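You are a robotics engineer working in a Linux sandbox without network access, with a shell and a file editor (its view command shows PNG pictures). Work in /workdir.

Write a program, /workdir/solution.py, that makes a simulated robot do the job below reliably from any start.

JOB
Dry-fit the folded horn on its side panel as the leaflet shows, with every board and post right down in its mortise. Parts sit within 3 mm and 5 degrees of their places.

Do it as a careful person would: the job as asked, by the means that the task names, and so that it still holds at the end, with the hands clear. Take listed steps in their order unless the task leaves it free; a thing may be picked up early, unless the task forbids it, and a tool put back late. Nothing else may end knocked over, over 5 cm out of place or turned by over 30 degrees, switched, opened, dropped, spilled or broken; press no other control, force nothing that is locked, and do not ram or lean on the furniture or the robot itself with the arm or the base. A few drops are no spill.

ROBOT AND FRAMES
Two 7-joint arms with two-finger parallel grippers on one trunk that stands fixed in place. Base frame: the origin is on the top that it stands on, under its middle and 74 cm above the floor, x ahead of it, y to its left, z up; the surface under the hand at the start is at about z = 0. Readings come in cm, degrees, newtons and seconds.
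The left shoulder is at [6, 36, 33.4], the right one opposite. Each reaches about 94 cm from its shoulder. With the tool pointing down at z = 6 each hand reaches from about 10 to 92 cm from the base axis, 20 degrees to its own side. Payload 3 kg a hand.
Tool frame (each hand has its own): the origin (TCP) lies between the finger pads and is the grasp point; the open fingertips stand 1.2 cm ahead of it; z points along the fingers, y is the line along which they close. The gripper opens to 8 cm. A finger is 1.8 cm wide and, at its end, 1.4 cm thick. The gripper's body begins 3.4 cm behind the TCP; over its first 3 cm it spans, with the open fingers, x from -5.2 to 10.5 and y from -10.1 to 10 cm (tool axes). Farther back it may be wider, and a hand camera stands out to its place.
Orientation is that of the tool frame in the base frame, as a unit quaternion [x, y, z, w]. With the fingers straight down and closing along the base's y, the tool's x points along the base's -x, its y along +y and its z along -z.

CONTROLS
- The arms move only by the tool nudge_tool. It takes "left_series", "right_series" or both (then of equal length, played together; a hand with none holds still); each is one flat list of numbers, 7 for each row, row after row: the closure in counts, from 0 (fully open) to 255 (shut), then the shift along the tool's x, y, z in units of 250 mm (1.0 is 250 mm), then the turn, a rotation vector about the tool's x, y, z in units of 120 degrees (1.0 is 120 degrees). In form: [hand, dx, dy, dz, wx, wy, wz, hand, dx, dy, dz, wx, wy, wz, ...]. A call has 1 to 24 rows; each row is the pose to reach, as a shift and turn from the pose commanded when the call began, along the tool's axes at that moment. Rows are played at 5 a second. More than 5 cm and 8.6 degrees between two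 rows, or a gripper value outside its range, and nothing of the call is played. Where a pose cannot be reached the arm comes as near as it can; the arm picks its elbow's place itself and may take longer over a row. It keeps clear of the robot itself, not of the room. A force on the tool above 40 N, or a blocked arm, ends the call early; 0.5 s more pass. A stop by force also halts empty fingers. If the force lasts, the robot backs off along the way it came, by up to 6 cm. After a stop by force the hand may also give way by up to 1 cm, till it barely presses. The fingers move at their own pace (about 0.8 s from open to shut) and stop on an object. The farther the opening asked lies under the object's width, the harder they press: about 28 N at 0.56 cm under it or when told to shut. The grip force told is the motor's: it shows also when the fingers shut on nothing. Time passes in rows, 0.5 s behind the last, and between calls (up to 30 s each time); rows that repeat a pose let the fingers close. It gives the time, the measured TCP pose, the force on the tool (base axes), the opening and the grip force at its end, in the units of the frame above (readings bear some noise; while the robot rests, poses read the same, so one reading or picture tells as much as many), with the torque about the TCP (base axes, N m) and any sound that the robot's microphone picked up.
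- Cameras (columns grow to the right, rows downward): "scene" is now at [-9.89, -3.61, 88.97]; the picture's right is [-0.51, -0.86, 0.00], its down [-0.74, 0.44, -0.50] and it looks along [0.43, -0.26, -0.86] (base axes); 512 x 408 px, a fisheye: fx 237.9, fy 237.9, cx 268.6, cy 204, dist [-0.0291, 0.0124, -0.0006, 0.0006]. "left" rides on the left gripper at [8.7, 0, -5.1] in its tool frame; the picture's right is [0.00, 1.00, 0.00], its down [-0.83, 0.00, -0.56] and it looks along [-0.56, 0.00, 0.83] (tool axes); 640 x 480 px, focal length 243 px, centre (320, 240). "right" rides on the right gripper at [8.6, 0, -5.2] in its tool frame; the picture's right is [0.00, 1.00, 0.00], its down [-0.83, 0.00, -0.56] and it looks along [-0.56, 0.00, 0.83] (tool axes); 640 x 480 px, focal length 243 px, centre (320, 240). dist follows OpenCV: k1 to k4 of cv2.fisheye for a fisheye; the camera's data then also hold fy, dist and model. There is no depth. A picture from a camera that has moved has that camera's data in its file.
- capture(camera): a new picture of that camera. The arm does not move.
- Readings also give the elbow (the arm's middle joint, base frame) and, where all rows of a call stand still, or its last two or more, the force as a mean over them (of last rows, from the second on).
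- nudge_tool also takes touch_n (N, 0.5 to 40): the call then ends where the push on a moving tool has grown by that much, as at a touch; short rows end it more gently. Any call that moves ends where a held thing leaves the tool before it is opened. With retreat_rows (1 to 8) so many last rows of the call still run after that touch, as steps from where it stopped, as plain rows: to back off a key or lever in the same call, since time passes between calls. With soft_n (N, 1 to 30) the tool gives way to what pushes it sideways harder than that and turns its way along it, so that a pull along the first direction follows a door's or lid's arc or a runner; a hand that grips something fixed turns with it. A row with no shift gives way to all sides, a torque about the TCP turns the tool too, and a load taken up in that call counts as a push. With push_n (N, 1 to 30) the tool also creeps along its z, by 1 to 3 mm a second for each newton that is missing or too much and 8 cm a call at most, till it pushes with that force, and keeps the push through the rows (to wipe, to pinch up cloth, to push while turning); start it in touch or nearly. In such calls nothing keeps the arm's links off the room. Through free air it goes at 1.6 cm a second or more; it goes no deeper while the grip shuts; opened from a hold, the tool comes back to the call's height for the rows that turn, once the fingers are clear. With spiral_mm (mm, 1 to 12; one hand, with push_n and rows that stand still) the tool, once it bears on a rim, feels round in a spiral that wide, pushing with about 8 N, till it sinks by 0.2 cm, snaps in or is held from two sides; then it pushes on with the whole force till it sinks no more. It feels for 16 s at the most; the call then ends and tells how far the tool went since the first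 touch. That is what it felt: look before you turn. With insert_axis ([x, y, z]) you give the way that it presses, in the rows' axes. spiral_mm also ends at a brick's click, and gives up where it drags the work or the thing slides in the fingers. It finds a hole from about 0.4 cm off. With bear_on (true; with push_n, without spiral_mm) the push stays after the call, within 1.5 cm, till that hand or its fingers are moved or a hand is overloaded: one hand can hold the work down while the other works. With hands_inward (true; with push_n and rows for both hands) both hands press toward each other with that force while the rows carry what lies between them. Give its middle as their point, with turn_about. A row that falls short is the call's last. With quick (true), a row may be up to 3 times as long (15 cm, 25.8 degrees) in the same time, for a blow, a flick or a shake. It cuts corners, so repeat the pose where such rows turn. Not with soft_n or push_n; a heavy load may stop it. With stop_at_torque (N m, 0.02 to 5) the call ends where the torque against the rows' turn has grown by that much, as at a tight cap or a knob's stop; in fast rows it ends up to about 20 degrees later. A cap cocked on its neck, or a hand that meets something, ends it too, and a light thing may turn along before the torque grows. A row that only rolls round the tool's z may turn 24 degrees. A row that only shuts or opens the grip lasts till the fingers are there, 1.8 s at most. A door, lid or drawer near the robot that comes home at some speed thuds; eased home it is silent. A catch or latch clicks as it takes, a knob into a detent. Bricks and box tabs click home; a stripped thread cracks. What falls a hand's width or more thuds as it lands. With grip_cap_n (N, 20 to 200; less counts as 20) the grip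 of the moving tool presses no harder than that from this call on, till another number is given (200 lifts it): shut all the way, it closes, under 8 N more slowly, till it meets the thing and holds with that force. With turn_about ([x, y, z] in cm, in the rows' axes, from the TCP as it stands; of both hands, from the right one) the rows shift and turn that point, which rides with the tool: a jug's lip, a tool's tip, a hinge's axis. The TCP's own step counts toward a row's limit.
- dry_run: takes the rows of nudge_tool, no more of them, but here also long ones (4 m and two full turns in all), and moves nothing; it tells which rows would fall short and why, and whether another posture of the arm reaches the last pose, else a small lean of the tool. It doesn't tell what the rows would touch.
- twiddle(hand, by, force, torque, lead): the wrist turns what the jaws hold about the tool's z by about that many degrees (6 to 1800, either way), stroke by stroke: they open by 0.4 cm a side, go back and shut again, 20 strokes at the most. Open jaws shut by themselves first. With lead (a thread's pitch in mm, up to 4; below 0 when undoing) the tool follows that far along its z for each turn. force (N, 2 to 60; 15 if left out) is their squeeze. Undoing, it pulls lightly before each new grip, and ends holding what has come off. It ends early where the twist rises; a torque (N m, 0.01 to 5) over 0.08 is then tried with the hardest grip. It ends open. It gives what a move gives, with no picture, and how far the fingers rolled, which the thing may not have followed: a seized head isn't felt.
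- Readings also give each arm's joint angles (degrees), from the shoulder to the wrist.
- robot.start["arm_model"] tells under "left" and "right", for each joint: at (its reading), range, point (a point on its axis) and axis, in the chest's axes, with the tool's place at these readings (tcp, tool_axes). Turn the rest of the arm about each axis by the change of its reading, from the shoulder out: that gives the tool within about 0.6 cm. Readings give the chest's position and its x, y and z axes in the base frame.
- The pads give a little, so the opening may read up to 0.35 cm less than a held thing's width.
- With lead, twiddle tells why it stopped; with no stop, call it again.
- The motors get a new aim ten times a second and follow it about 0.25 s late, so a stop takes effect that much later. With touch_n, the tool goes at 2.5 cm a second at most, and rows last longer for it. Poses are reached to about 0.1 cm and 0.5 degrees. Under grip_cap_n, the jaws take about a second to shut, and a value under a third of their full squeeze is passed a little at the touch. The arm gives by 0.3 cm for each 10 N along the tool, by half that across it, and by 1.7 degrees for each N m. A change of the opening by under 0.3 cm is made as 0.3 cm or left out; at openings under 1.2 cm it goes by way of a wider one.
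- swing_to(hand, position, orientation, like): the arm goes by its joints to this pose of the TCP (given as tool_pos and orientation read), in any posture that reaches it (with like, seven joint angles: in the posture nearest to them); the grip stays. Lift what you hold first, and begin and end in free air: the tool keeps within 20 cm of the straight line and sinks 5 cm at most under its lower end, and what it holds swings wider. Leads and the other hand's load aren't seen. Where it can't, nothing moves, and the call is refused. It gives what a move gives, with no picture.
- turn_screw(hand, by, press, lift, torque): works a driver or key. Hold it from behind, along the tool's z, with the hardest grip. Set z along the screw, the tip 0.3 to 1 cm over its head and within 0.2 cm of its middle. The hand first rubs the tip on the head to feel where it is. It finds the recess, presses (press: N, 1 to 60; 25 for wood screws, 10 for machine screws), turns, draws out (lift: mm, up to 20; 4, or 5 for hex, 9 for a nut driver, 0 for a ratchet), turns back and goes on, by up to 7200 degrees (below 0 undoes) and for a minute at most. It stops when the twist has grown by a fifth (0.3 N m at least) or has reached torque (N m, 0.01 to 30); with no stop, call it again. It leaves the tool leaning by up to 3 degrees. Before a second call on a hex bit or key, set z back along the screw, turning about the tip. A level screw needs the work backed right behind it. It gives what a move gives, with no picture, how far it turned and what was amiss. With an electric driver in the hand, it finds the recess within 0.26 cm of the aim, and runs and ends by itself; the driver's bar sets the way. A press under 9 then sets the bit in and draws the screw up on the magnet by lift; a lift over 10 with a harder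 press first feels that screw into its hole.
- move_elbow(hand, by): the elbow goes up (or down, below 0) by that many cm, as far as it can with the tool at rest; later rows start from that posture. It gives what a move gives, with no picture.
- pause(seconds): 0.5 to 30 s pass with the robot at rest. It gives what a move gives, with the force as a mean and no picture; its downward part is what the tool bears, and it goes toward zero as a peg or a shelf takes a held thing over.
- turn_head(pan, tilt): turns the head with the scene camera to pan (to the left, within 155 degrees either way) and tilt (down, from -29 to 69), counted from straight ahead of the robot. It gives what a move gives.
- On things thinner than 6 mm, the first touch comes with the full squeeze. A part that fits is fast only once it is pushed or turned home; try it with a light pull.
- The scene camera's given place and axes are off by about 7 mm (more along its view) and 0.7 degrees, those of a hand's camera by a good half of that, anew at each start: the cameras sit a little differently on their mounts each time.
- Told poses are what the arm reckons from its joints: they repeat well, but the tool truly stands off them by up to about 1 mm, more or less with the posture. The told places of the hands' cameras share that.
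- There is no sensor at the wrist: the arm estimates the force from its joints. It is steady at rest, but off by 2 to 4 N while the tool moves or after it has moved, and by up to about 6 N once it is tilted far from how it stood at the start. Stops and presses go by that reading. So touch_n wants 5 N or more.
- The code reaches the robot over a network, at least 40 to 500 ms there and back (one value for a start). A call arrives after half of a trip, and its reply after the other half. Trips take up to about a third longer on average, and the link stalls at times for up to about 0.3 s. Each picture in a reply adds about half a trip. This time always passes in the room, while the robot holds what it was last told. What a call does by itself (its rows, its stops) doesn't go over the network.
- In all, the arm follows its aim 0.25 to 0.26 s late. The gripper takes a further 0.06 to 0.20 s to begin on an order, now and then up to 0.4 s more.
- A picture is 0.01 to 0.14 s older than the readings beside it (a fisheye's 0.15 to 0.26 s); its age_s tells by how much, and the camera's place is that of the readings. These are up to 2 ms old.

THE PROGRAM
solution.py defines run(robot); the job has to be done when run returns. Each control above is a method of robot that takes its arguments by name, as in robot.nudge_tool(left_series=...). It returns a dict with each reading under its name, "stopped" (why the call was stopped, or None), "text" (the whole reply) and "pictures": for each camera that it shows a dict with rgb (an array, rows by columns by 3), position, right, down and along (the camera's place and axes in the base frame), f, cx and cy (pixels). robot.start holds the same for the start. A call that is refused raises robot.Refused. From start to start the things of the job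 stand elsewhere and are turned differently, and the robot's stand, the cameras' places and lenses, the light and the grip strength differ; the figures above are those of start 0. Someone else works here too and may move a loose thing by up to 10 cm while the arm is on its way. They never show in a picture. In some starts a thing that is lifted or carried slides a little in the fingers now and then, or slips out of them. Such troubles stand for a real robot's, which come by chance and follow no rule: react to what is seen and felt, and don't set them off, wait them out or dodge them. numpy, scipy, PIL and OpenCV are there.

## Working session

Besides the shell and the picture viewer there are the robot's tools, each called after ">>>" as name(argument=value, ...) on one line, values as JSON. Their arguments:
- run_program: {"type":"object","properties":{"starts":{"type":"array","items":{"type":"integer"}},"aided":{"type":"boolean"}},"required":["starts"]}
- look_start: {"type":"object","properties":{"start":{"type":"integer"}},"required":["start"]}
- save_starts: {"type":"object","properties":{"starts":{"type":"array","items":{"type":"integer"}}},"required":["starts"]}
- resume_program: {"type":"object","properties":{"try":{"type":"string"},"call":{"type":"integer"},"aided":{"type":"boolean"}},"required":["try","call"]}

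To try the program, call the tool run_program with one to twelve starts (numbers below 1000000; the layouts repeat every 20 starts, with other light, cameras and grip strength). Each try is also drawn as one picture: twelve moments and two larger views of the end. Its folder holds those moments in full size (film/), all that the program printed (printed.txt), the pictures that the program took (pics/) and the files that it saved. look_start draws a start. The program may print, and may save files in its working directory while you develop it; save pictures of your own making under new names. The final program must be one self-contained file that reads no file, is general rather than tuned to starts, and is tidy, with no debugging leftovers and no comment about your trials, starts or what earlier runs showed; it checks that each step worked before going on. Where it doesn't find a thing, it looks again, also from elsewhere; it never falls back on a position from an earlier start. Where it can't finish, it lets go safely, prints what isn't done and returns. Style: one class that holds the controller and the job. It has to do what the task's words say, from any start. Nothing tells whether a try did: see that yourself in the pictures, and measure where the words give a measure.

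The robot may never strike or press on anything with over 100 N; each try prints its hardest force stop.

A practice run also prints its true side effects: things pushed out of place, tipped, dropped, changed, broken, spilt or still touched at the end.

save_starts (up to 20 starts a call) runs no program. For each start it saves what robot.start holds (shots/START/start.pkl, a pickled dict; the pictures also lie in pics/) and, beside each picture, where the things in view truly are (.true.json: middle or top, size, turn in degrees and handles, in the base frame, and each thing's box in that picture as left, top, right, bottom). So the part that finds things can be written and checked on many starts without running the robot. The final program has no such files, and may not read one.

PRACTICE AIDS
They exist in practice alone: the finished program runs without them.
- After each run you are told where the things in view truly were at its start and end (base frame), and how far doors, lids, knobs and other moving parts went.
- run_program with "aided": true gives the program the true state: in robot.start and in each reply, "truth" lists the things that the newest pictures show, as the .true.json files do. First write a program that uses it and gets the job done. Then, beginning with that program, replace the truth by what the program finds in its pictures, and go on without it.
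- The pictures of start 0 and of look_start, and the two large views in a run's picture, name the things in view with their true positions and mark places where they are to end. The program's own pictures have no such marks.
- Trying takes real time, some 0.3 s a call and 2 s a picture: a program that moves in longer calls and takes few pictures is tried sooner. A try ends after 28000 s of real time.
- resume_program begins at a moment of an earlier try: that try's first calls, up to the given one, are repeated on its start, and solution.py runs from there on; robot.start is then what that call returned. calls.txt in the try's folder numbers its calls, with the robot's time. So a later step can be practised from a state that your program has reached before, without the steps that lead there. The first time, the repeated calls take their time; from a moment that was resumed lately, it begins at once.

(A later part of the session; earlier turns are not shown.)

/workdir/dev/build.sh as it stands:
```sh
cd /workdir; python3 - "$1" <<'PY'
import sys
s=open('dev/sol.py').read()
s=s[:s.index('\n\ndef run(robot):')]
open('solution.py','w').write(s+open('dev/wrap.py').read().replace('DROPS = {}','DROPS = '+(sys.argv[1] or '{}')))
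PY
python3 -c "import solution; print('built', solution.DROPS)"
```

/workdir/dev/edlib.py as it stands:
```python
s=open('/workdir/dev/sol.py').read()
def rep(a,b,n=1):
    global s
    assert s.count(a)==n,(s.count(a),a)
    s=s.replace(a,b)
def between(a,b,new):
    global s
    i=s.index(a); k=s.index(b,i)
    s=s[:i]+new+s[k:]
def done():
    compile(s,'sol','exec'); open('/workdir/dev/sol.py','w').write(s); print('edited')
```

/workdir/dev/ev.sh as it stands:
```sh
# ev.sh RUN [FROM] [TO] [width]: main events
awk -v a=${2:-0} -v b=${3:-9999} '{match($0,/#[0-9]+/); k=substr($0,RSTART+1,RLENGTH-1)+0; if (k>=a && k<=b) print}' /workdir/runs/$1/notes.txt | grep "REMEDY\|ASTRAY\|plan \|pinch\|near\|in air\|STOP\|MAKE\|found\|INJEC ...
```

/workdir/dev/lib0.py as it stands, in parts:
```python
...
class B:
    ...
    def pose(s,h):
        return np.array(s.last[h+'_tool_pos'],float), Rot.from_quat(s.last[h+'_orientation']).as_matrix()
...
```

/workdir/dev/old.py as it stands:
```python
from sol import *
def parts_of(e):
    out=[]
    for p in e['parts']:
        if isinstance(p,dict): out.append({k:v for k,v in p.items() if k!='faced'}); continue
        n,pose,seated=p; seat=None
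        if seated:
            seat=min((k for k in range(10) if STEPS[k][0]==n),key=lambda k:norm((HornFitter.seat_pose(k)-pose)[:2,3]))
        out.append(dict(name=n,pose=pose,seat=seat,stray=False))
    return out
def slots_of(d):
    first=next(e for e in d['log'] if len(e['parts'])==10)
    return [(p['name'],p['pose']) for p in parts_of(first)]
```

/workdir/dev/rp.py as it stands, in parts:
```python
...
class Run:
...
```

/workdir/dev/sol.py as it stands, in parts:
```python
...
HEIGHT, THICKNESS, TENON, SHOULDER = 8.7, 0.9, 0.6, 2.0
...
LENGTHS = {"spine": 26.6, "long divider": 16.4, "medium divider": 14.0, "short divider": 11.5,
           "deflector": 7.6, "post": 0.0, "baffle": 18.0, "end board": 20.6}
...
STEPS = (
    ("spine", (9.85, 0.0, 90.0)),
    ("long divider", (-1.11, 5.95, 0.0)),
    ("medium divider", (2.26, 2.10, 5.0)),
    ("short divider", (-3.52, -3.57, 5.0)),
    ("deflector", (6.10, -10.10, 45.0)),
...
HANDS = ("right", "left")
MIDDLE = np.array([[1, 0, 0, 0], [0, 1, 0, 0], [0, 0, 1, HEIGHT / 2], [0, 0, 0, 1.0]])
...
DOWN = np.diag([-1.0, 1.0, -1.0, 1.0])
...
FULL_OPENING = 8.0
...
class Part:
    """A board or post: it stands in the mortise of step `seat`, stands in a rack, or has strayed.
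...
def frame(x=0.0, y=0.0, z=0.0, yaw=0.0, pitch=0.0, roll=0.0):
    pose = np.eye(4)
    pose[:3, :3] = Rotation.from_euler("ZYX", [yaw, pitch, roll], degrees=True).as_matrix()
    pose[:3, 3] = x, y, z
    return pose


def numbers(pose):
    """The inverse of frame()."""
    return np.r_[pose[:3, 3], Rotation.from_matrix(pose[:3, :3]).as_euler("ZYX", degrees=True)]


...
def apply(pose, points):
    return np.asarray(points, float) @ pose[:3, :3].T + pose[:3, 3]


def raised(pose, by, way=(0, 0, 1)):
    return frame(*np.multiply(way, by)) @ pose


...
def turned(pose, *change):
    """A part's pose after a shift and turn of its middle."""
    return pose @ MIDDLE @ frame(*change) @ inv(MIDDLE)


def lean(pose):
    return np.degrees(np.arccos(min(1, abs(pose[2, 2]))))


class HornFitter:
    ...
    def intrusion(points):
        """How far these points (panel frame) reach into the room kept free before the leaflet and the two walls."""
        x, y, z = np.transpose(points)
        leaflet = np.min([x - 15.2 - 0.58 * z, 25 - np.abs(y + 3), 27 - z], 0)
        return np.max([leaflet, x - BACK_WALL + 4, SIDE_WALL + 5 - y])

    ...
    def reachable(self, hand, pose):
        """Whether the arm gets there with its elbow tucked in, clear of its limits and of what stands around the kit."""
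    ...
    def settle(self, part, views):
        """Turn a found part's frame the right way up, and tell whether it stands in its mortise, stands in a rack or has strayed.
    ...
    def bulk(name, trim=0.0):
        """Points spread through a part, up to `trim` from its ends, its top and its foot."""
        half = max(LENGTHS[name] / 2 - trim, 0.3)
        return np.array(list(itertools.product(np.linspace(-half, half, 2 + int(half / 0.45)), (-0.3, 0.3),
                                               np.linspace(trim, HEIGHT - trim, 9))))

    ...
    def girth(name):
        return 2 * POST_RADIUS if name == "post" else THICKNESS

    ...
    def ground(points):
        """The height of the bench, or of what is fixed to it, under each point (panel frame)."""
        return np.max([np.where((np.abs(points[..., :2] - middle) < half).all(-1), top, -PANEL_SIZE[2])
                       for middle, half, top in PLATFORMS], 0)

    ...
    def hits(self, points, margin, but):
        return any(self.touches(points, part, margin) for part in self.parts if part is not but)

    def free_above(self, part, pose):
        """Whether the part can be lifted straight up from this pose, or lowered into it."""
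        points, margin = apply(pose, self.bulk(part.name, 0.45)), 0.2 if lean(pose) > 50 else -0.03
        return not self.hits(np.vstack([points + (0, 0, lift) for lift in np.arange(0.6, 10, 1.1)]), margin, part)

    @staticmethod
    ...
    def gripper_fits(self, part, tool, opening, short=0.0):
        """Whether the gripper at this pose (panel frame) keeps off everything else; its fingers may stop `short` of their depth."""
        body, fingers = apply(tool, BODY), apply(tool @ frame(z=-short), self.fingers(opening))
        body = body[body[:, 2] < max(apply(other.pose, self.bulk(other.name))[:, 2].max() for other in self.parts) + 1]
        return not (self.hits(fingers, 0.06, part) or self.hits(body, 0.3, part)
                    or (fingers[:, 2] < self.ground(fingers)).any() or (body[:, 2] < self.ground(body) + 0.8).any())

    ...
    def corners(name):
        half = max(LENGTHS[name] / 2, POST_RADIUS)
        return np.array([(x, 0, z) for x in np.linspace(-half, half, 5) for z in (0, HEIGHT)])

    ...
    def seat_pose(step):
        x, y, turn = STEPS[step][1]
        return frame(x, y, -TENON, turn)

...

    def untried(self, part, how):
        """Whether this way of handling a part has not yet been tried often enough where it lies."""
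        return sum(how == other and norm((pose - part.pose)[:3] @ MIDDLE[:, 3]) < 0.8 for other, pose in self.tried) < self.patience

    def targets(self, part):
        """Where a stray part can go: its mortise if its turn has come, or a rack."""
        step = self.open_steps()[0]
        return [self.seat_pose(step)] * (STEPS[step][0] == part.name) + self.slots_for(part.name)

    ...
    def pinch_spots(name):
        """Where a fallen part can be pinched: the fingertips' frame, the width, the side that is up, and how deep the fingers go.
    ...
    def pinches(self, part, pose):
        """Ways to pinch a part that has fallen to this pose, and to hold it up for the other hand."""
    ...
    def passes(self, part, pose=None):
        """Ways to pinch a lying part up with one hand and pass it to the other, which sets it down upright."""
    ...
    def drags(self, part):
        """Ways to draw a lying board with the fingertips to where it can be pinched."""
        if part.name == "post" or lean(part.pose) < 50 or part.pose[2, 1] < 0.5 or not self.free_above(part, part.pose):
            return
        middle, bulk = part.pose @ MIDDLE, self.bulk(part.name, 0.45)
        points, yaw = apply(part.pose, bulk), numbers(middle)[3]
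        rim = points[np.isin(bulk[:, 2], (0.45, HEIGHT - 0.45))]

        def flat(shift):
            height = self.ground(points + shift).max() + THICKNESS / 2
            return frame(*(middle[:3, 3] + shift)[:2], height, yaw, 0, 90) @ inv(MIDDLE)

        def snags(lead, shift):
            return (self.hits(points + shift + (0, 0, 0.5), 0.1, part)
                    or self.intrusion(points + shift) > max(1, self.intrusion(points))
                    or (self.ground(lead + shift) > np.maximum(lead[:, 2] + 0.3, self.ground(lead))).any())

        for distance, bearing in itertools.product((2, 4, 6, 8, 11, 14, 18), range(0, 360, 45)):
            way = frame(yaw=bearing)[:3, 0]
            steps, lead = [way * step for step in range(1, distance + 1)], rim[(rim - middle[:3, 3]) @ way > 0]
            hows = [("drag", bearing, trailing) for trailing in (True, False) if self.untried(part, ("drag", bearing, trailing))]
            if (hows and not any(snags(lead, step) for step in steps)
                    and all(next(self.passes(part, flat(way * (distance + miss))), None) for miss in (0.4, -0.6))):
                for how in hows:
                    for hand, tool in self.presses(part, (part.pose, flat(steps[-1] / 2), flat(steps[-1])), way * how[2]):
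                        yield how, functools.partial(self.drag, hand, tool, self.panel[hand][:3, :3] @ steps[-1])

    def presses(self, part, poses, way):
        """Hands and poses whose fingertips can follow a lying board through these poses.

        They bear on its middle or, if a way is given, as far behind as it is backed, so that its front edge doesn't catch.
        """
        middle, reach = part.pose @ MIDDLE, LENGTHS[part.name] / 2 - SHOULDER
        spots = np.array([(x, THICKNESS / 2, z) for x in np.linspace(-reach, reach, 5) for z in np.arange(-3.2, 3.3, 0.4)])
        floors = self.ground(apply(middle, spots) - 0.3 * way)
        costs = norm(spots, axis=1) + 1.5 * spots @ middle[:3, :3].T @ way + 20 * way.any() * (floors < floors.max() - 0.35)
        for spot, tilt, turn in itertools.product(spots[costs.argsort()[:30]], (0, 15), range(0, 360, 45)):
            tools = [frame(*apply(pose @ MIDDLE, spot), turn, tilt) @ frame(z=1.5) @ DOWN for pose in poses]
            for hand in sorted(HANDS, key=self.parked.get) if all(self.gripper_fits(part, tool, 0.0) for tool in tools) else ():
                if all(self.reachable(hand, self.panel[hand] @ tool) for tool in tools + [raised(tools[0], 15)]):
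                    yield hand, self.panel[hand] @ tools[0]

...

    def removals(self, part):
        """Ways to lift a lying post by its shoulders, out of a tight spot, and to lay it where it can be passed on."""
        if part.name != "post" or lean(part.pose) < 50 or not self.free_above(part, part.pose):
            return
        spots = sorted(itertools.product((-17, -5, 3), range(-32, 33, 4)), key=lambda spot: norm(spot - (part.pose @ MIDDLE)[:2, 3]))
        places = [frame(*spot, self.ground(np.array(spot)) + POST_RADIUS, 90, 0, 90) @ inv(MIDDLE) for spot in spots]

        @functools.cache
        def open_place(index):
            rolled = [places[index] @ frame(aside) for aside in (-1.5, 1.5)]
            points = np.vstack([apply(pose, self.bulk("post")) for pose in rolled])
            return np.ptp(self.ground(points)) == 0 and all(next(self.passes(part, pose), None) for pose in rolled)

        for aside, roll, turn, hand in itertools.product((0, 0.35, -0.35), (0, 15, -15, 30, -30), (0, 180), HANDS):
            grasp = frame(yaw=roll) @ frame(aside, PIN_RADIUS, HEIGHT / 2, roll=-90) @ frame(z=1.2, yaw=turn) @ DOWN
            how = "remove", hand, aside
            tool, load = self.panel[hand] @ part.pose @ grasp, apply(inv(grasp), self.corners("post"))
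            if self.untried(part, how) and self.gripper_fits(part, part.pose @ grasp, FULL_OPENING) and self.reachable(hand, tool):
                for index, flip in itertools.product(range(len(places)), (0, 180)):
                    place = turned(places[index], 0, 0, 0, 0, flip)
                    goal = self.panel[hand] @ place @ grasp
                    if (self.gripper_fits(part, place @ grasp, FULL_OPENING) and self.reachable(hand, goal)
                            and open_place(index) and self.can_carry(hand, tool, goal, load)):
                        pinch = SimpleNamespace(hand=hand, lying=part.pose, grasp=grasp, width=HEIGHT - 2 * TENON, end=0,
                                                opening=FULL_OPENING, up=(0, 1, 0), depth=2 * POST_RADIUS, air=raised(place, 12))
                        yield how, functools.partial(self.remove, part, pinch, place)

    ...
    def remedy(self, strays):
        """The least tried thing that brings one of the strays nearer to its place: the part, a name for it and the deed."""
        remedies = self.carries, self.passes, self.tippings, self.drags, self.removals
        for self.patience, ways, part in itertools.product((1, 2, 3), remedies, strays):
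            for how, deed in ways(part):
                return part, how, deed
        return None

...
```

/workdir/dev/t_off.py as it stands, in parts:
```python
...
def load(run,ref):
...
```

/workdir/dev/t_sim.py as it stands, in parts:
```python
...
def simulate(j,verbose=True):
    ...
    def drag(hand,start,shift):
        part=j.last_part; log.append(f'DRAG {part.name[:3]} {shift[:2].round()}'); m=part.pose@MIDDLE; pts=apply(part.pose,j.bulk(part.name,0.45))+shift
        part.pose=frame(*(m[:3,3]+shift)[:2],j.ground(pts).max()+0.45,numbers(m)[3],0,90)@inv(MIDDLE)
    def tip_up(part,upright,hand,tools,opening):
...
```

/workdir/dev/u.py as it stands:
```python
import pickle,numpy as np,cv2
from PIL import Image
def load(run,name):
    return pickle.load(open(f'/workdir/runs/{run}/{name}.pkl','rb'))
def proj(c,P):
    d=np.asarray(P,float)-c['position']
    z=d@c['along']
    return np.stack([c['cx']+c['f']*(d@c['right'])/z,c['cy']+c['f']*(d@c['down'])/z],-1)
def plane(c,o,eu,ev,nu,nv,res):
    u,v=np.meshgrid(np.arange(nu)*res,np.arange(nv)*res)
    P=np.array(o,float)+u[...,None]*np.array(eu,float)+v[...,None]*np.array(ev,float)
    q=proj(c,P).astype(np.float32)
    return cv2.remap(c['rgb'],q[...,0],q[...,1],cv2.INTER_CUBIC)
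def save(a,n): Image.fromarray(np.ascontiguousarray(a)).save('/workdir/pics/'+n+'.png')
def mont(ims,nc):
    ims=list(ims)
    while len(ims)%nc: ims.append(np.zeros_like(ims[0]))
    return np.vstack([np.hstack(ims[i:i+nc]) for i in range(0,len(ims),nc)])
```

View /workdir/pics/a.png

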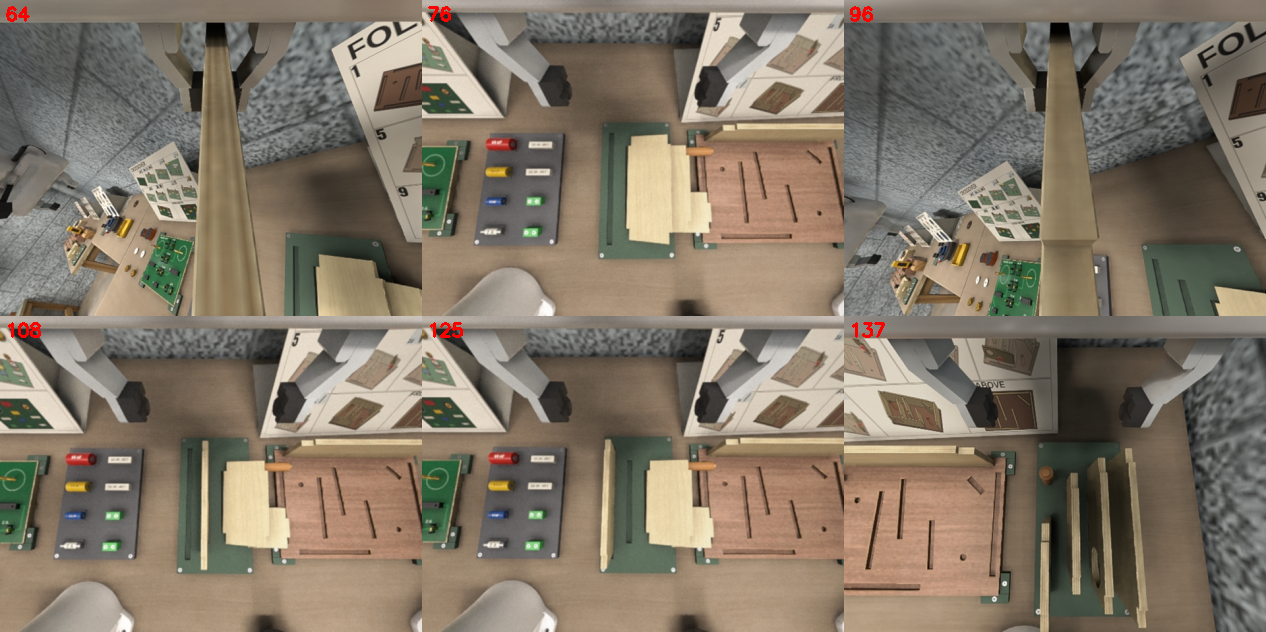

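```bash
cd /workdir/dev; cat > t_dbg.py <<'EOF'
from t_off import *
r,j,view=load('054_start219','055_start219')
j.parts=[Part(**p) for p in pickle.load(open('off.pkl','rb'))]; r.verbose=False
print([(p.name,p.seat,p.stray,numbers(p.pose)[:2].round(1)) for p in j.parts]); print(numbers(j.panel['left']))
strays=[p for p in j.parts if p.stray]
for p in strays:
    pins=list(j.pinches(p,p.pose))
    print(p.name,'free',j.free_above(p,p.pose),'pinches',len(pins),{q.hand for q in pins},'passes',len(list(j.passes(p))),'targets',len(j.targets(p)))
    for flip,tilt,(spot,width,side,depth) in itertools.product((0,180),(0,12,-12,24,-24),j.pinch_spots(p.name)):
        lying=turned(p.pose,0,0,0,0,flip); grasp=spot@frame(pitch=tilt)@frame(z=1.2+0.9*np.tan(np.radians(abs(tilt))))@DOWN; up=frame(yaw=side)[:3,1]
        if lying[2,:3]@up>0.5 and tilt in (0,24,-24):
            print('   ',flip,tilt,numbers(lying@grasp@DOWN)[:4].round(1),'fits',j.gripper_fits(p,lying@grasp,min(8,width+1),0.35),[j.reachable(h,j.panel[h]@lying@grasp) for h in HANDS])
t=time.time(); rem=j.remedy(strays); print(rem and (rem[0].name,rem[1]),time.time()-t)
EOF
python3 t_dbg.py
```

```text
[('medium divider', None, False, array([  0. , -26.1])), ('short divider', None, False, array([ -5. , -22.5])), ('post', None, False, array([  7. , -22.6])), ('end board', None, False, array([  0. , -33.3])), ('baffle', None, False, array([  0. , -29.7])), ('long divider', None, True, array([ 3.7, 21.9])), ('deflector', None, True, array([-4.6, 22.5])), ('end board', None, False, array([ 0.1, 33.4])), ('spine', 0, False, array([9.8, 0. ])), ('post', None, True, array([ 7.6, 21.1]))]
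[ 28.974 -17.083   1.564   0.005   0.      0.   ]
long divider free False pinches 0 set() passes 0 targets 6
    0 0 [ -3.6  26.4   1.  179. ] fits False [True, True]
    0 0 [-3.6 26.4  1.  -1. ] fits False [True, True]
    0 0 [ 11.1  26.2   1.2 179. ] fits False [True, True]
    0 0 [11.1 26.2  1.2 -1. ] fits False [True, True]
    0 24 [ -4.2  26.5   1.3 179.3] fits False [True, False]
    0 24 [-2.9 26.4  1.3 -1.4] fits False [True, True]
    0 24 [ 10.5  26.2   1.5 179.3] fits False [True, False]
    0 24 [11.8 26.2  1.5 -1.4] fits True [True, True]
    0 -24 [ -2.9  26.4   1.3 178.6] fits False [True, True]
    0 -24 [-4.2 26.5  1.3 -0.7] fits False [False, False]
    0 -24 [ 11.8  26.2   1.5 178.6] fits True [True, True]
    0 -24 [10.5 26.2  1.5 -0.7] fits False [False, False]
    180 0 [11.1 26.2  1.2 -1. ] fits False [True, True]
    180 0 [ 11.1  26.2   1.2 179. ] fits False [True, True]
    180 0 [-3.6 26.4  1.  -1. ] fits False [True, True]
    180 0 [ -3.6  26.4   1.  179. ] fits False [True, True]
    180 24 [11.8 26.2  1.5 -1.4] fits True [True, True]
    180 24 [ 10.5  26.2   1.5 179.3] fits False [True, False]
    180 24 [-2.9 26.4  1.3 -1.4] fits False [True, True]
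    180 24 [ -4.2  26.5   1.3 179.3] fits False [True, False]
    180 -24 [10.5 26.2  1.5 -0.7] fits False [False, False]
    180 -24 [ 11.8  26.2   1.5 178.6] fits True [True, True]
    180 -24 [-4.2 26.5  1.3 -0.7] fits False [False, False]
    180 -24 [ -2.9  26.4   1.3 178.6] fits False [True, True]
deflector free False pinches 0 set() passes 0 targets 8
    0 0 [-1.8 18.1  1.3 -1.3] fits False [True, True]
    0 0 [ -1.8  18.1   1.3 178.7] fits False [True, True]
    0 0 [-7.7 18.2  1.3 -1.3] fits True [True, True]
    0 0 [ -7.7  18.2   1.3 178.7] fits True [True, True]
    0 0 [ -4.7  20.6   1.2 -91.3] fits True [False, True]
    0 24 [-1.2 18.1  1.6 -2.4] fits False [True, True]
    0 24 [ -2.5  18.1   1.6 179.8] fits False [True, True]
    0 24 [-7.1 18.2  1.5 -2.4] fits True [True, True]
    0 24 [ -8.4  18.2   1.5 179.8] fits True [False, False]
    0 24 [ -4.7  20.    1.5 -91.2] fits True [False, True]
    0 -24 [-2.5 18.1  1.6 -0.2] fits False [False, False]
    0 -24 [ -1.2  18.1   1.6 177.6] fits False [True, True]
    0 -24 [-8.4 18.2  1.5 -0.2] fits True [False, False]
    0 -24 [ -7.1  18.2   1.5 177.6] fits True [True, True]
    0 -24 [ -4.7  21.3   1.4 -91.4] fits False [False, False]
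    180 0 [ -7.7  18.2   1.3 178.7] fits True [True, True]
    180 0 [-7.7 18.2  1.3 -1.3] fits True [True, True]
    180 0 [ -1.8  18.1   1.3 178.7] fits False [True, True]
    180 0 [-1.8 18.1  1.3 -1.3] fits False [True, True]
    180 0 [-4.8 15.7  1.4 88.7] fits True [True, False]
    180 24 [ -8.4  18.2   1.5 179.8] fits True [False, False]
    180 24 [-7.1 18.2  1.5 -2.4] fits True [True, True]
    180 24 [ -2.5  18.1   1.6 179.8] fits False [True, True]
    180 24 [-1.2 18.1  1.6 -2.4] fits False [True, True]
    180 24 [-4.8 16.4  1.6 88.6] fits True [True, False]
    180 -24 [ -7.1  18.2   1.5 177.6] fits True [True, True]
    180 -24 [-8.4 18.2  1.5 -0.2] fits True [False, False]
    180 -24 [ -1.2  18.1   1.6 177.6] fits False [True, True]
    180 -24 [-2.5 18.1  1.6 -0.2] fits False [False, False]
    180 -24 [-4.8 15.1  1.7 88.8] fits True [False, False]
post free True pinches 12 {'left'} passes 0 targets 10
    0 0 [  7.7  19.3   0.9 -87. ] fits True [False, True]
    0 0 [  7.4  19.3   1.2 -87. ] fits False [False, False]
    0 0 [  7.9  19.3   1.2 -87. ] fits True [False, False]
    0 24 [  7.7  18.7   1.2 -87. ] fits False [False, True]
    0 24 [  7.4  18.7   1.5 -78.7] fits False [False, True]
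    0 24 [  8.   18.7   1.5 -95.4] fits False [False, False]
    0 -24 [  7.6  20.    1.1 -87. ] fits False [False, False]
    0 -24 [  7.3  20.    1.4 -96.1] fits False [False, False]
    0 -24 [  8.   20.    1.4 -77.9] fits False [False, False]
    180 0 [ 7.9 14.4  1.4 93. ] fits False [True, False]
    180 0 [ 8.2 14.5  1.7 93. ] fits False [False, False]
    180 0 [ 7.7 14.4  1.7 93. ] fits False [True, False]
    180 24 [ 7.9 15.1  1.6 93. ] fits False [True, False]
    180 24 [  8.2  15.1   1.9 102.1] fits False [False, False]
    180 24 [ 7.5 15.1  1.9 83.9] fits False [True, False]
    180 -24 [ 7.9 13.8  1.8 93. ] fits False [True, False]
    180 -24 [ 8.3 13.8  2.  84.6] fits False [False, False]
    180 -24 [  7.6  13.8   2.  101.3] fits False [False, False]
None 0.7766327857971191
```

```bash
cd /workdir/dev; cat > e.py <<'EOF'
from edlib import *
rep('''        points, margin = apply(pose, self.bulk(part.name, 0.45)), 0.2 if lean(pose) > 50 else -0.03
        return not self.hits(np.vstack([points + (0, 0, lift) for lift in np.arange(0.6, 10, 1.1)]), margin, part)
''','''        points, (least, margin) = apply(pose, self.bulk(part.name, 0.45)), (1.25, 0.2) if lean(pose) > 50 else (0.6, -0.03)
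        return not self.hits(np.vstack([points + (0, 0, lift) for lift in np.arange(least, 10, 1.1)]), margin, part)
''')
done()
EOF
python3 e.py; cat > t_dbg2.py <<'EOF'
from t_off import *
from t_sim import simulate
r,j,view=load('054_start219','055_start219')
j.parts=[Part(**p) for p in pickle.load(open('off.pkl','rb'))]; r.verbose=False
print(simulate(j))
EOF
python3 t_dbg2.py; for r in 051_start111 051_start114; do python3 t_sim.py $r -1; done
```

```text
edited
(True, ['PASS lon l', 'PASS pos l', 'DRAG def [-1. -1.]', 'PASS def l', 'med>seat', 'sho>seat', 'def>seat', 'pos>seat', 'pos>seat', 'baf>rack', 'baf>seat', 'end>seat', 'end>seat'])
False ["[('pos', array([ 11., -22.,   1., 102.,   0.,  89.]))]"] 5
False ['DRAG med [4. 4.]', 'PASS med r', 'DRAG end [-0.  4.]', 'PASS end r', 'sho>seat', 'def>seat', 'pos>seat', 'pos>seat', "[('baf', array([17., -1.,  3., 93., -0., 36.]))]"] 42
```

```bash
cd /workdir/dev; cat > t_dbg3.py <<'EOF'
from rp import *
r=Run('051_start111'); j=r.j; r.verbose=False
j.parts=[Part(**p) for p in r.d['parts']]; j.slots=[Part(n,p) for n,p in r.log[-1]['slots']]
print([(p.name[:3],p.seat,p.stray,numbers(p.pose)[:2].round(1).tolist()) for p in j.parts]); print(numbers(j.panel['left']))
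post=[p for p in j.parts if p.stray][0]; print(numbers(post.pose), j.tried)
allp=list(j.parts)
def show(tag):
    pins=list(j.pinches(post,post.pose)); print(tag,'pinches',len(pins),{q.hand for q in pins},'passes',len(list(j.passes(post))),'removals',len(list(itertools.islice(j.removals(post),1))))
show('all')
j.parts=[p for p in allp if p.seat is None]; show('no seated')
j.parts=[p for p in allp if p.seat is not None or p.stray or p.pose[1,3]>0]; show('no right rack')
j.parts=[p for p in allp if p.stray or p.pose[1,3]>20]; show('neither')
j.parts=[post]; show('alone')
for flip,tilt,(spot,width,side,depth) in itertools.product((0,180),(0,24,-24),j.pinch_spots('post')):
    lying=turned(post.pose,0,0,0,0,flip); grasp=spot@frame(pitch=tilt)@frame(z=1.2+0.9*np.tan(np.radians(abs(tilt))))@DOWN
    print('   ',flip,tilt,numbers(lying@grasp@DOWN).round(1),'fits',j.gripper_fits(post,lying@grasp,min(8,width+1),0.35),[j.reachable(h,j.panel[h]@lying@grasp) for h in HANDS])
EOF
python3 t_dbg3.py
```

```text
[('end', None, False, [-0.1, 29.8]), ('def', 4, False, [6.1, -10.1]), ('lon', 1, False, [-1.1, 6.0]), ('pos', 5, False, [3.5, 9.9]), ('baf', None, False, [-0.1, 33.4]), ('end', None, False, [-0.1, -33.4]), ('med', 2, False, [2.3, 2.1]), ('sho', 3, False, [-3.5, -3.6]), ('spi', 0, False, [9.8, 0.0]), ('pos', None, True, [6.9, -22.6])]
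[29.043 -7.013  1.415 -0.113  0.     0.   ]
[  6.867 -22.643   0.666 101.766   0.     89.117] []
all pinches 0 set() passes 0 removals 0
no seated pinches 30 {'left', 'right'} passes 6 removals 0
no right rack pinches 0 set() passes 0 removals 0
neither pinches 47 {'left', 'right'} passes 21 removals 0
alone pinches 47 {'left', 'right'} passes 21 removals 0
    0 0 [  8.7 -22.3   1.1  11.8  -0.9  -0. ] fits True [True, True]
    0 0 [  8.8 -22.5   1.4  11.8  -0.9  20. ] fits False [True, False]
    0 0 [  8.7 -22.    1.4  11.8  -0.9 -20. ] fits True [True, True]
    0 24 [  9.4 -22.1   1.4  11.8  23.1  -0. ] fits True [True, True]
    0 24 [  9.4 -22.5   1.6  20.4  21.6  21.6] fits False [True, False]
    0 24 [  9.3 -21.8   1.6   3.2  21.6 -21.6] fits False [True, True]
    0 -24 [  8.1 -22.4   1.3  11.8 -24.9  -0. ] fits False [False, False]
    0 -24 [  8.1 -22.7   1.6   3.1 -23.3  21.9] fits False [False, True]
    0 -24 [  8.  -22.1   1.6  20.5 -23.3 -21.9] fits False [False, False]
    180 0 [  13.5  -21.3    1.2 -168.2    0.9    0. ] fits True [False, False]
    180 0 [  13.5  -21.     1.4 -168.2    0.9   20. ] fits True [False, False]
    180 0 [  13.6  -21.5    1.4 -168.2    0.9  -20. ] fits False [False, False]
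    180 24 [  12.9  -21.4    1.4 -168.2   24.9    0. ] fits True [False, False]
    180 24 [  12.8  -21.1    1.7 -159.5   23.3   21.9] fits False [False, True]
    180 24 [  12.9  -21.7    1.7 -176.9   23.3  -21.9] fits False [False, False]
    180 -24 [  14.2  -21.1    1.4 -168.2  -23.1    0. ] fits True [False, False]
    180 -24 [  14.1  -20.8    1.7 -176.8  -21.6   21.6] fits True [False, False]
    180 -24 [  14.2  -21.5    1.7 -159.6  -21.6  -21.6] fits True [False, False]
```

```bash
cd /workdir/dev; cat > t_dead.py <<'EOF'
"""t_dead.py KIND FROM TO : plan-level dead ends for random lying parts. KIND: post (knocked in rack) | drop"""
import sys,time
from rp import *
from t_sim import simulate
runs=sorted(os.path.basename(os.path.dirname(f)) for f in glob.glob('/workdir/runs/047*/log.pkl')+glob.glob('/workdir/runs/049*/log.pkl'))
def scenario(kind,seed):
    g=np.random.default_rng(seed); name=runs[g.integers(len(runs))]; r=Run(name); j=r.j; r.verbose=False
    e=next(e for e in r.log[1:] if len(e['parts'])==10)
    j.parts=[Part(**p) for p in e['parts']]; j.slots=[Part(n,p) for n,p in e['slots']]
    stage=int(g.integers(0,6 if kind=='post' else 10))
    def pick(step):
        c=[p for p in j.parts if p.name==STEPS[step][0] and p.seat is None]
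        return min(c,key=lambda p:abs(p.pose[1,3]-STEPS[step][1][1]))
    for step in range(stage):
        p=pick(step); p.pose,p.seat=j.seat_pose(step),step; p.opening=1
    for _ in range(3000):
        if kind=='post':
            c=[p for p in j.parts if p.name=='post' and p.seat is None]; p=c[g.integers(len(c))]
            yaw=g.uniform(0,360); m=apply(frame(*p.pose[:2,3],0,yaw),(0,-4.4-g.uniform(0,1.5),0))[:2]+g.normal(0,1,2)
        else:
            p=pick(stage); s=g.uniform(0,1); m=p.pose[:2,3]*(1-s)+s*np.array(STEPS[stage][1][:2])+g.normal(0,4,2); yaw=s*STEPS[stage][1][2]+g.normal(0,15)+180*g.integers(2)
            if p.name=='post': yaw=g.uniform(0,360)
        pose=frame(*m,0,yaw,0,90)@inv(MIDDLE); pts=apply(pose,j.bulk(p.name)); pose=raised(pose,j.ground(pts).max()+j.girth(p.name)/2); pts=apply(pose,j.bulk(p.name))
        if not j.hits(pts,0.6 if p.name=='post' else 0.15,p) and j.intrusion(pts)<1: break
    else: return None
    p.pose,p.stray=pose,True; p.opening=1
    if p.name=='post': j.settle(p,[])
    return j,f"{name[-2:]} P{j.panel['left'][:2,3].round()} stage {stage} {p.name[:5]} {numbers(pose@MIDDLE)[:4].round()}"
if __name__=='__main__':
    bad=n=0
    for seed in (range(int(sys.argv[2]),int(sys.argv[3])) if ',' not in sys.argv[2] else map(int,sys.argv[2].strip(',').split(','))):
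        s=scenario(sys.argv[1],seed)
        if not s: continue
        j,text=s; steps=j.do_step; j.do_step=lambda: any(p.stray for p in j.parts) and steps()
        t=time.time(); ok,log=simulate(j); ok=not any(p.stray for p in j.parts); n+=1; bad+=not ok
        if not ok or ',' in sys.argv[2]: print(seed,ok,text,log[:-1][:6],round(time.time()-t),flush=True)
    print('dead',bad,'of',n)
EOF
(timeout 560 python3 t_dead.py post 0 60 > d1.txt 2>&1 &) ; timeout 560 python3 t_dead.py drop 0 80 > d2.txt 2>&1; sleep 1; cut -c1-170 d1.txt; cut -c1-170 d2.txt
```

```text
12 False 90 P[ 39. -12.] stage 1 post [12. 21.  1. 79.] ['lon>seat', 'med>seat', 'sho>seat', 'def>seat', 'pos>seat'] 39
16 False 99 P[ 29. -17.] stage 3 post [ 12. -27.   1.  34.] ['sho>seat', 'def>seat', 'pos>seat'] 25
22 False 94 P[29. -7.] stage 2 post [ 11. -29.   1.  32.] ['med>seat', 'sho>seat', 'def>seat', 'pos>seat'] 32
25 False 95 P[ 29. -22.] stage 0 post [ 12. -23.   1.  78.] ['spi>seat', 'lon>seat', 'med>seat', 'sho>seat', 'def>seat', 'pos>seat'] 54
51 False 88 P[ 39. -27.] stage 5 post [ 12. -24.   1.  92.] ['pos>seat'] 15
58 False 95 P[ 29. -22.] stage 1 post [ 11. -23.   1.  88.] ['lon>seat', 'med>seat', 'sho>seat', 'def>seat', 'pos>seat'] 29
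dead 6 of 60
6 False 89 P[ 39. -12.] stage 5 post [  -4.   18.   -1. -115.] ['pos>seat'] 17
```

```bash
cd /workdir/dev; cat > e.py <<'EOF'
from edlib import *
rep('''        """Ways to draw a lying board with the fingertips to where it can be pinched."""
        if part.name == "post" or lean(part.pose) < 50 or part.pose[2, 1] < 0.5 or not self.free_above(part, part.pose):
''','''        """Ways to draw a lying part with the fingertips to where it can be picked up; a post only along its length."""
        if lean(part.pose) < 50 or part.pose[2, 1] < 0.5 or not self.free_above(part, part.pose):
''')
rep('''            height = self.ground(points + shift).max() + THICKNESS / 2
''','''            height = self.ground(points + shift).max() + self.girth(part.name) / 2
''')
rep('''        for distance, bearing in itertools.product((2, 4, 6, 8, 11, 14, 18), range(0, 360, 45)):
''','''        def handy(pose):
            return next(itertools.chain(self.passes(part, pose), self.removals(part, pose)), None)

        bearings = (yaw - 90, yaw + 90) if part.name == "post" else range(0, 360, 45)
        for distance, (index, bearing) in itertools.product((2, 4, 6, 8, 11, 14, 18), enumerate(bearings)):
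''')
between('''            hows = [("drag", bearing, trailing)''','''                for how in hows:''','''            hows = [("drag", index, trailing) for trailing in (True, False) if self.untried(part, ("drag", index, trailing))]
            if (hows and not any(snags(lead, step) for step in steps)
                    and all(handy(flat(way * (distance + miss))) for miss in (0.4, -0.6))):
''')
rep('''can follow a lying board through these poses.''','''can follow a lying part through these poses.''')
rep('''        middle, reach = part.pose @ MIDDLE, LENGTHS[part.name] / 2 - SHOULDER
        spots = np.array([(x, THICKNESS / 2, z) for x in np.linspace(-reach, reach, 5) for z in np.arange(-3.2, 3.3, 0.4)])
''','''        middle, reach = part.pose @ MIDDLE, max(LENGTHS[part.name] / 2 - SHOULDER, 0)
        spots = np.array([(x, self.girth(part.name) / 2, z)
                          for x in np.unique(np.linspace(-reach, reach, 5)) for z in np.arange(-3.2, 3.3, 0.4)])
''')
rep('''    def removals(self, part):
        """Ways to lift a lying post by its shoulders, out of a tight spot, and to lay it where it can be passed on."""
        if part.name != "post" or lean(part.pose) < 50 or not self.free_above(part, part.pose):
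            return
        spots = sorted(itertools.product((-17, -5, 3), range(-32, 33, 4)), key=lambda spot: norm(spot - (part.pose @ MIDDLE)[:2, 3]))
''','''    def removals(self, part, pose=None):
        """Ways to lift a lying post by its shoulders, out of a tight spot, and to lay it where it can be passed on."""
        lying = part.pose if pose is None else pose
        if part.name != "post" or lean(lying) < 50 or not self.free_above(part, lying):
            return
        spots = sorted(itertools.product((-17, -5, 3), range(-32, 33, 4)), key=lambda spot: norm(spot - (lying @ MIDDLE)[:2, 3]))
''')
rep('''            tool, load = self.panel[hand] @ part.pose @ grasp, apply(inv(grasp), self.corners("post"))
            if self.untried(part, how) and self.gripper_fits(part, part.pose @ grasp, FULL_OPENING) and self.reachable(hand, tool):
''','''            tool, load = self.panel[hand] @ lying @ grasp, apply(inv(grasp), self.corners("post"))
            if self.untried(part, how) and self.gripper_fits(part, lying @ grasp, FULL_OPENING) and self.reachable(hand, tool):
''')
rep('''SimpleNamespace(hand=hand, lying=part.pose, grasp=grasp, width=HEIGHT - 2 * TENON, end=0,''','''SimpleNamespace(hand=hand, lying=lying, grasp=grasp, width=HEIGHT - 2 * TENON, end=0,''')
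rep('''        remedies = self.carries, self.passes, self.tippings, self.drags, self.removals
''','''        remedies = self.carries, self.passes, self.tippings, self.removals, self.drags
''')
done()
EOF
python3 e.py; sed -i 's/j.ground(pts).max()+0.45/j.ground(pts).max()+j.girth(part.name)\/2/' t_sim.py
(timeout 500 python3 t_dead.py post 12,16,22,25,51,58 > d1.txt 2>&1 &) ; timeout 500 python3 t_dead.py drop 6, > d2.txt 2>&1; timeout 400 python3 t_sim.py 051_start111 -1; sleep 20; cut -c1-200 d1.txt d2.txt
```

```text
edited
True ['DRAG pos [-4. -1.]', 'REMOVE pos', 'PASS pos r', 'baf>seat', 'end>seat', 'end>seat'] 13
12 True 90 P[ 39. -12.] stage 1 post [12. 21.  1. 79.] ['lon>seat', 'end>rack', 'DRAG pos [-2.  0.]', 'REMOVE pos', 'PASS pos r'] 15
16 True 99 P[ 29. -17.] stage 3 post [ 12. -27.   1.  34.] ['DRAG pos [ 2. -3.]', 'DRAG pos [ 1. -2.]', 'PASS pos r'] 4
6 True 89 P[ 39. -12.] stage 5 post [  -4.   18.   -1. -115.] ['DRAG pos [-2.  1.]', 'REMOVE pos', 'PASS pos l'] 3
dead 0 of 1
```

```bash
cd /workdir/dev; sleep 45; cut -c1-200 d1.txt; ./ev.sh 051_start111 | grep -v found | cut -c1-70 | tail -8; wc -l < ../runs/051_start111/calls.txt; awk '$4=="capture"{k++} END{print k}' ../runs/051_start111/calls.txt
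```

```text
12 True 90 P[ 39. -12.] stage 1 post [12. 21.  1. 79.] ['lon>seat', 'end>rack', 'DRAG pos [-2.  0.]', 'REMOVE pos', 'PASS pos r'] 15
16 True 99 P[ 29. -17.] stage 3 post [ 12. -27.   1.  34.] ['DRAG pos [ 2. -3.]', 'DRAG pos [ 1. -2.]', 'PASS pos r'] 4
[#85] plan short divider right (0, 180, (4.0), 10, 1.9)
[#100] REMEDY spine ('tip', 0)
[#111] MAKE ROOM baffle
[#113] plan baffle left (180, 180, (-3.0), 10, 2.3)
[#130] plan short divider left (0, 0, (-3.0), 0, 2.7)
[#136] plan deflector right (180, 180, (0.0), 10, 1.9)
[#137] SLID deflector [-0. 0. -2.95 -0. 0. -0. ]
[#142] plan post left (300, 0, 0, 0, 2.7)
664
192
```

```bash
cd /workdir/dev; pkill -f t_dead.py; cat > t_prof.py <<'EOF'
import cProfile,pstats,signal,sys
from t_dead import *
j,text=scenario('post',int(sys.argv[1])); print(text)
def stop(*a): raise KeyboardInterrupt
signal.signal(signal.SIGALRM,stop); signal.alarm(90)
pr=cProfile.Profile()
try: pr.runcall(simulate,j)
except KeyboardInterrupt: pass
st=pstats.Stats(pr).stats
for (f,l,n),(cc,nc,tt,ct,_) in sorted(st.items(),key=lambda kv:-kv[1][3])[:24]:
    if f.endswith('sol.py'): print(n,nc,round(ct,1))
EOF
python3 t_prof.py 22 | tr '\n' ';'
```

```text
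94 P[29. -7.] stage 2 post [ 11. -29.   1.  32.];drags 3 170.5;tidy 1 90.0;remedy 1 90.0;<genexpr> 85 68.1;handy 56 68.1;passes 260 61.4;removals 68 54.6;handover 171 48.6;<genexpr> 297 47.7;plans 297 47.7;open_place 73 47.5;<genexpr> 165 47.5;hits 44285 33.5;<genexpr> 398055 33.4;touches 354071 33.3;posture 23729 31.4;presses 47 30.2;solve 23729 28.7;gripper_fits 17562 28.2;reachable 12638 23.0;
```

```bash
cd /workdir/dev; cat > e.py <<'EOF'
from edlib import *
between('''            hows = [("drag", index, trailing)''','''    def presses(''','''            if any(snags(lead, step) for step in steps):
                continue
            for how in (("drag", index, trailing) for trailing in (True, False)):
                poses = part.pose, flat(steps[-1] / 2), flat(steps[-1])
                press = self.untried(part, how) and next(self.presses(part, poses, way * how[2]), None)
                if press:
                    if not all(handy(flat(way * (distance + miss))) for miss in (0.4, -0.6)):
                        break
                    yield how, functools.partial(self.drag, *press, self.panel[press[0]][:3, :3] @ steps[-1])

''')
between('''    def untried(self, part, how):''','''    def targets(''','''    def attempts(self, part):
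        """The ways in which a part has been handled in vain where it lies."""
        return [how for how, pose in self.tried if norm((pose - part.pose)[:3] @ MIDDLE[:, 3]) < 0.8]

    def untried(self, part, how):
        return self.attempts(part).count(how) < self.patience

''')
rep('''        for self.patience, ways, part in itertools.product((1, 2, 3), remedies, strays):
''','''        patiences = (1, 2, 3) if any(map(self.attempts, strays)) else (1,)
        for self.patience, ways, part in itertools.product(patiences, remedies, strays):
''')
done()
EOF
python3 e.py; (timeout 280 python3 t_dead.py post 22,51 > d1.txt 2>&1 &) ; timeout 280 python3 t_dead.py post 25,58,16 > d2.txt 2>&1; sleep 5; cut -c1-200 d1.txt d2.txt
```

```text
edited
25 True 95 P[ 29. -22.] stage 0 post [ 12. -23.   1.  78.] ['spi>seat', 'med>rack', 'DRAG pos [-8.  2.]', 'REMOVE pos', 'PASS pos l'] 18
58 True 95 P[ 29. -22.] stage 1 post [ 11. -23.   1.  88.] ['lon>seat', 'med>seat', 'sho>rack', 'baf>rack', 'DRAG pos [-4.  0.]', 'REMOVE pos'] 43
16 True 99 P[ 29. -17.] stage 3 post [ 12. -27.   1.  34.] ['DRAG pos [ 2. -3.]', 'DRAG pos [ 1. -2.]', 'PASS pos r'] 4
dead 0 of 3
```

```bash
cd /workdir/dev; sleep 60; cut -c1-200 d1.txt; pkill -f t_dead.py; cp sol.py sol_v8a.py; ./build.sh '{"nth":(1,6),"most":1,"rows":(7,12)}'
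```

```text
built {'nth': (1, 6), 'most': 1, 'rows': (7, 12)}
```

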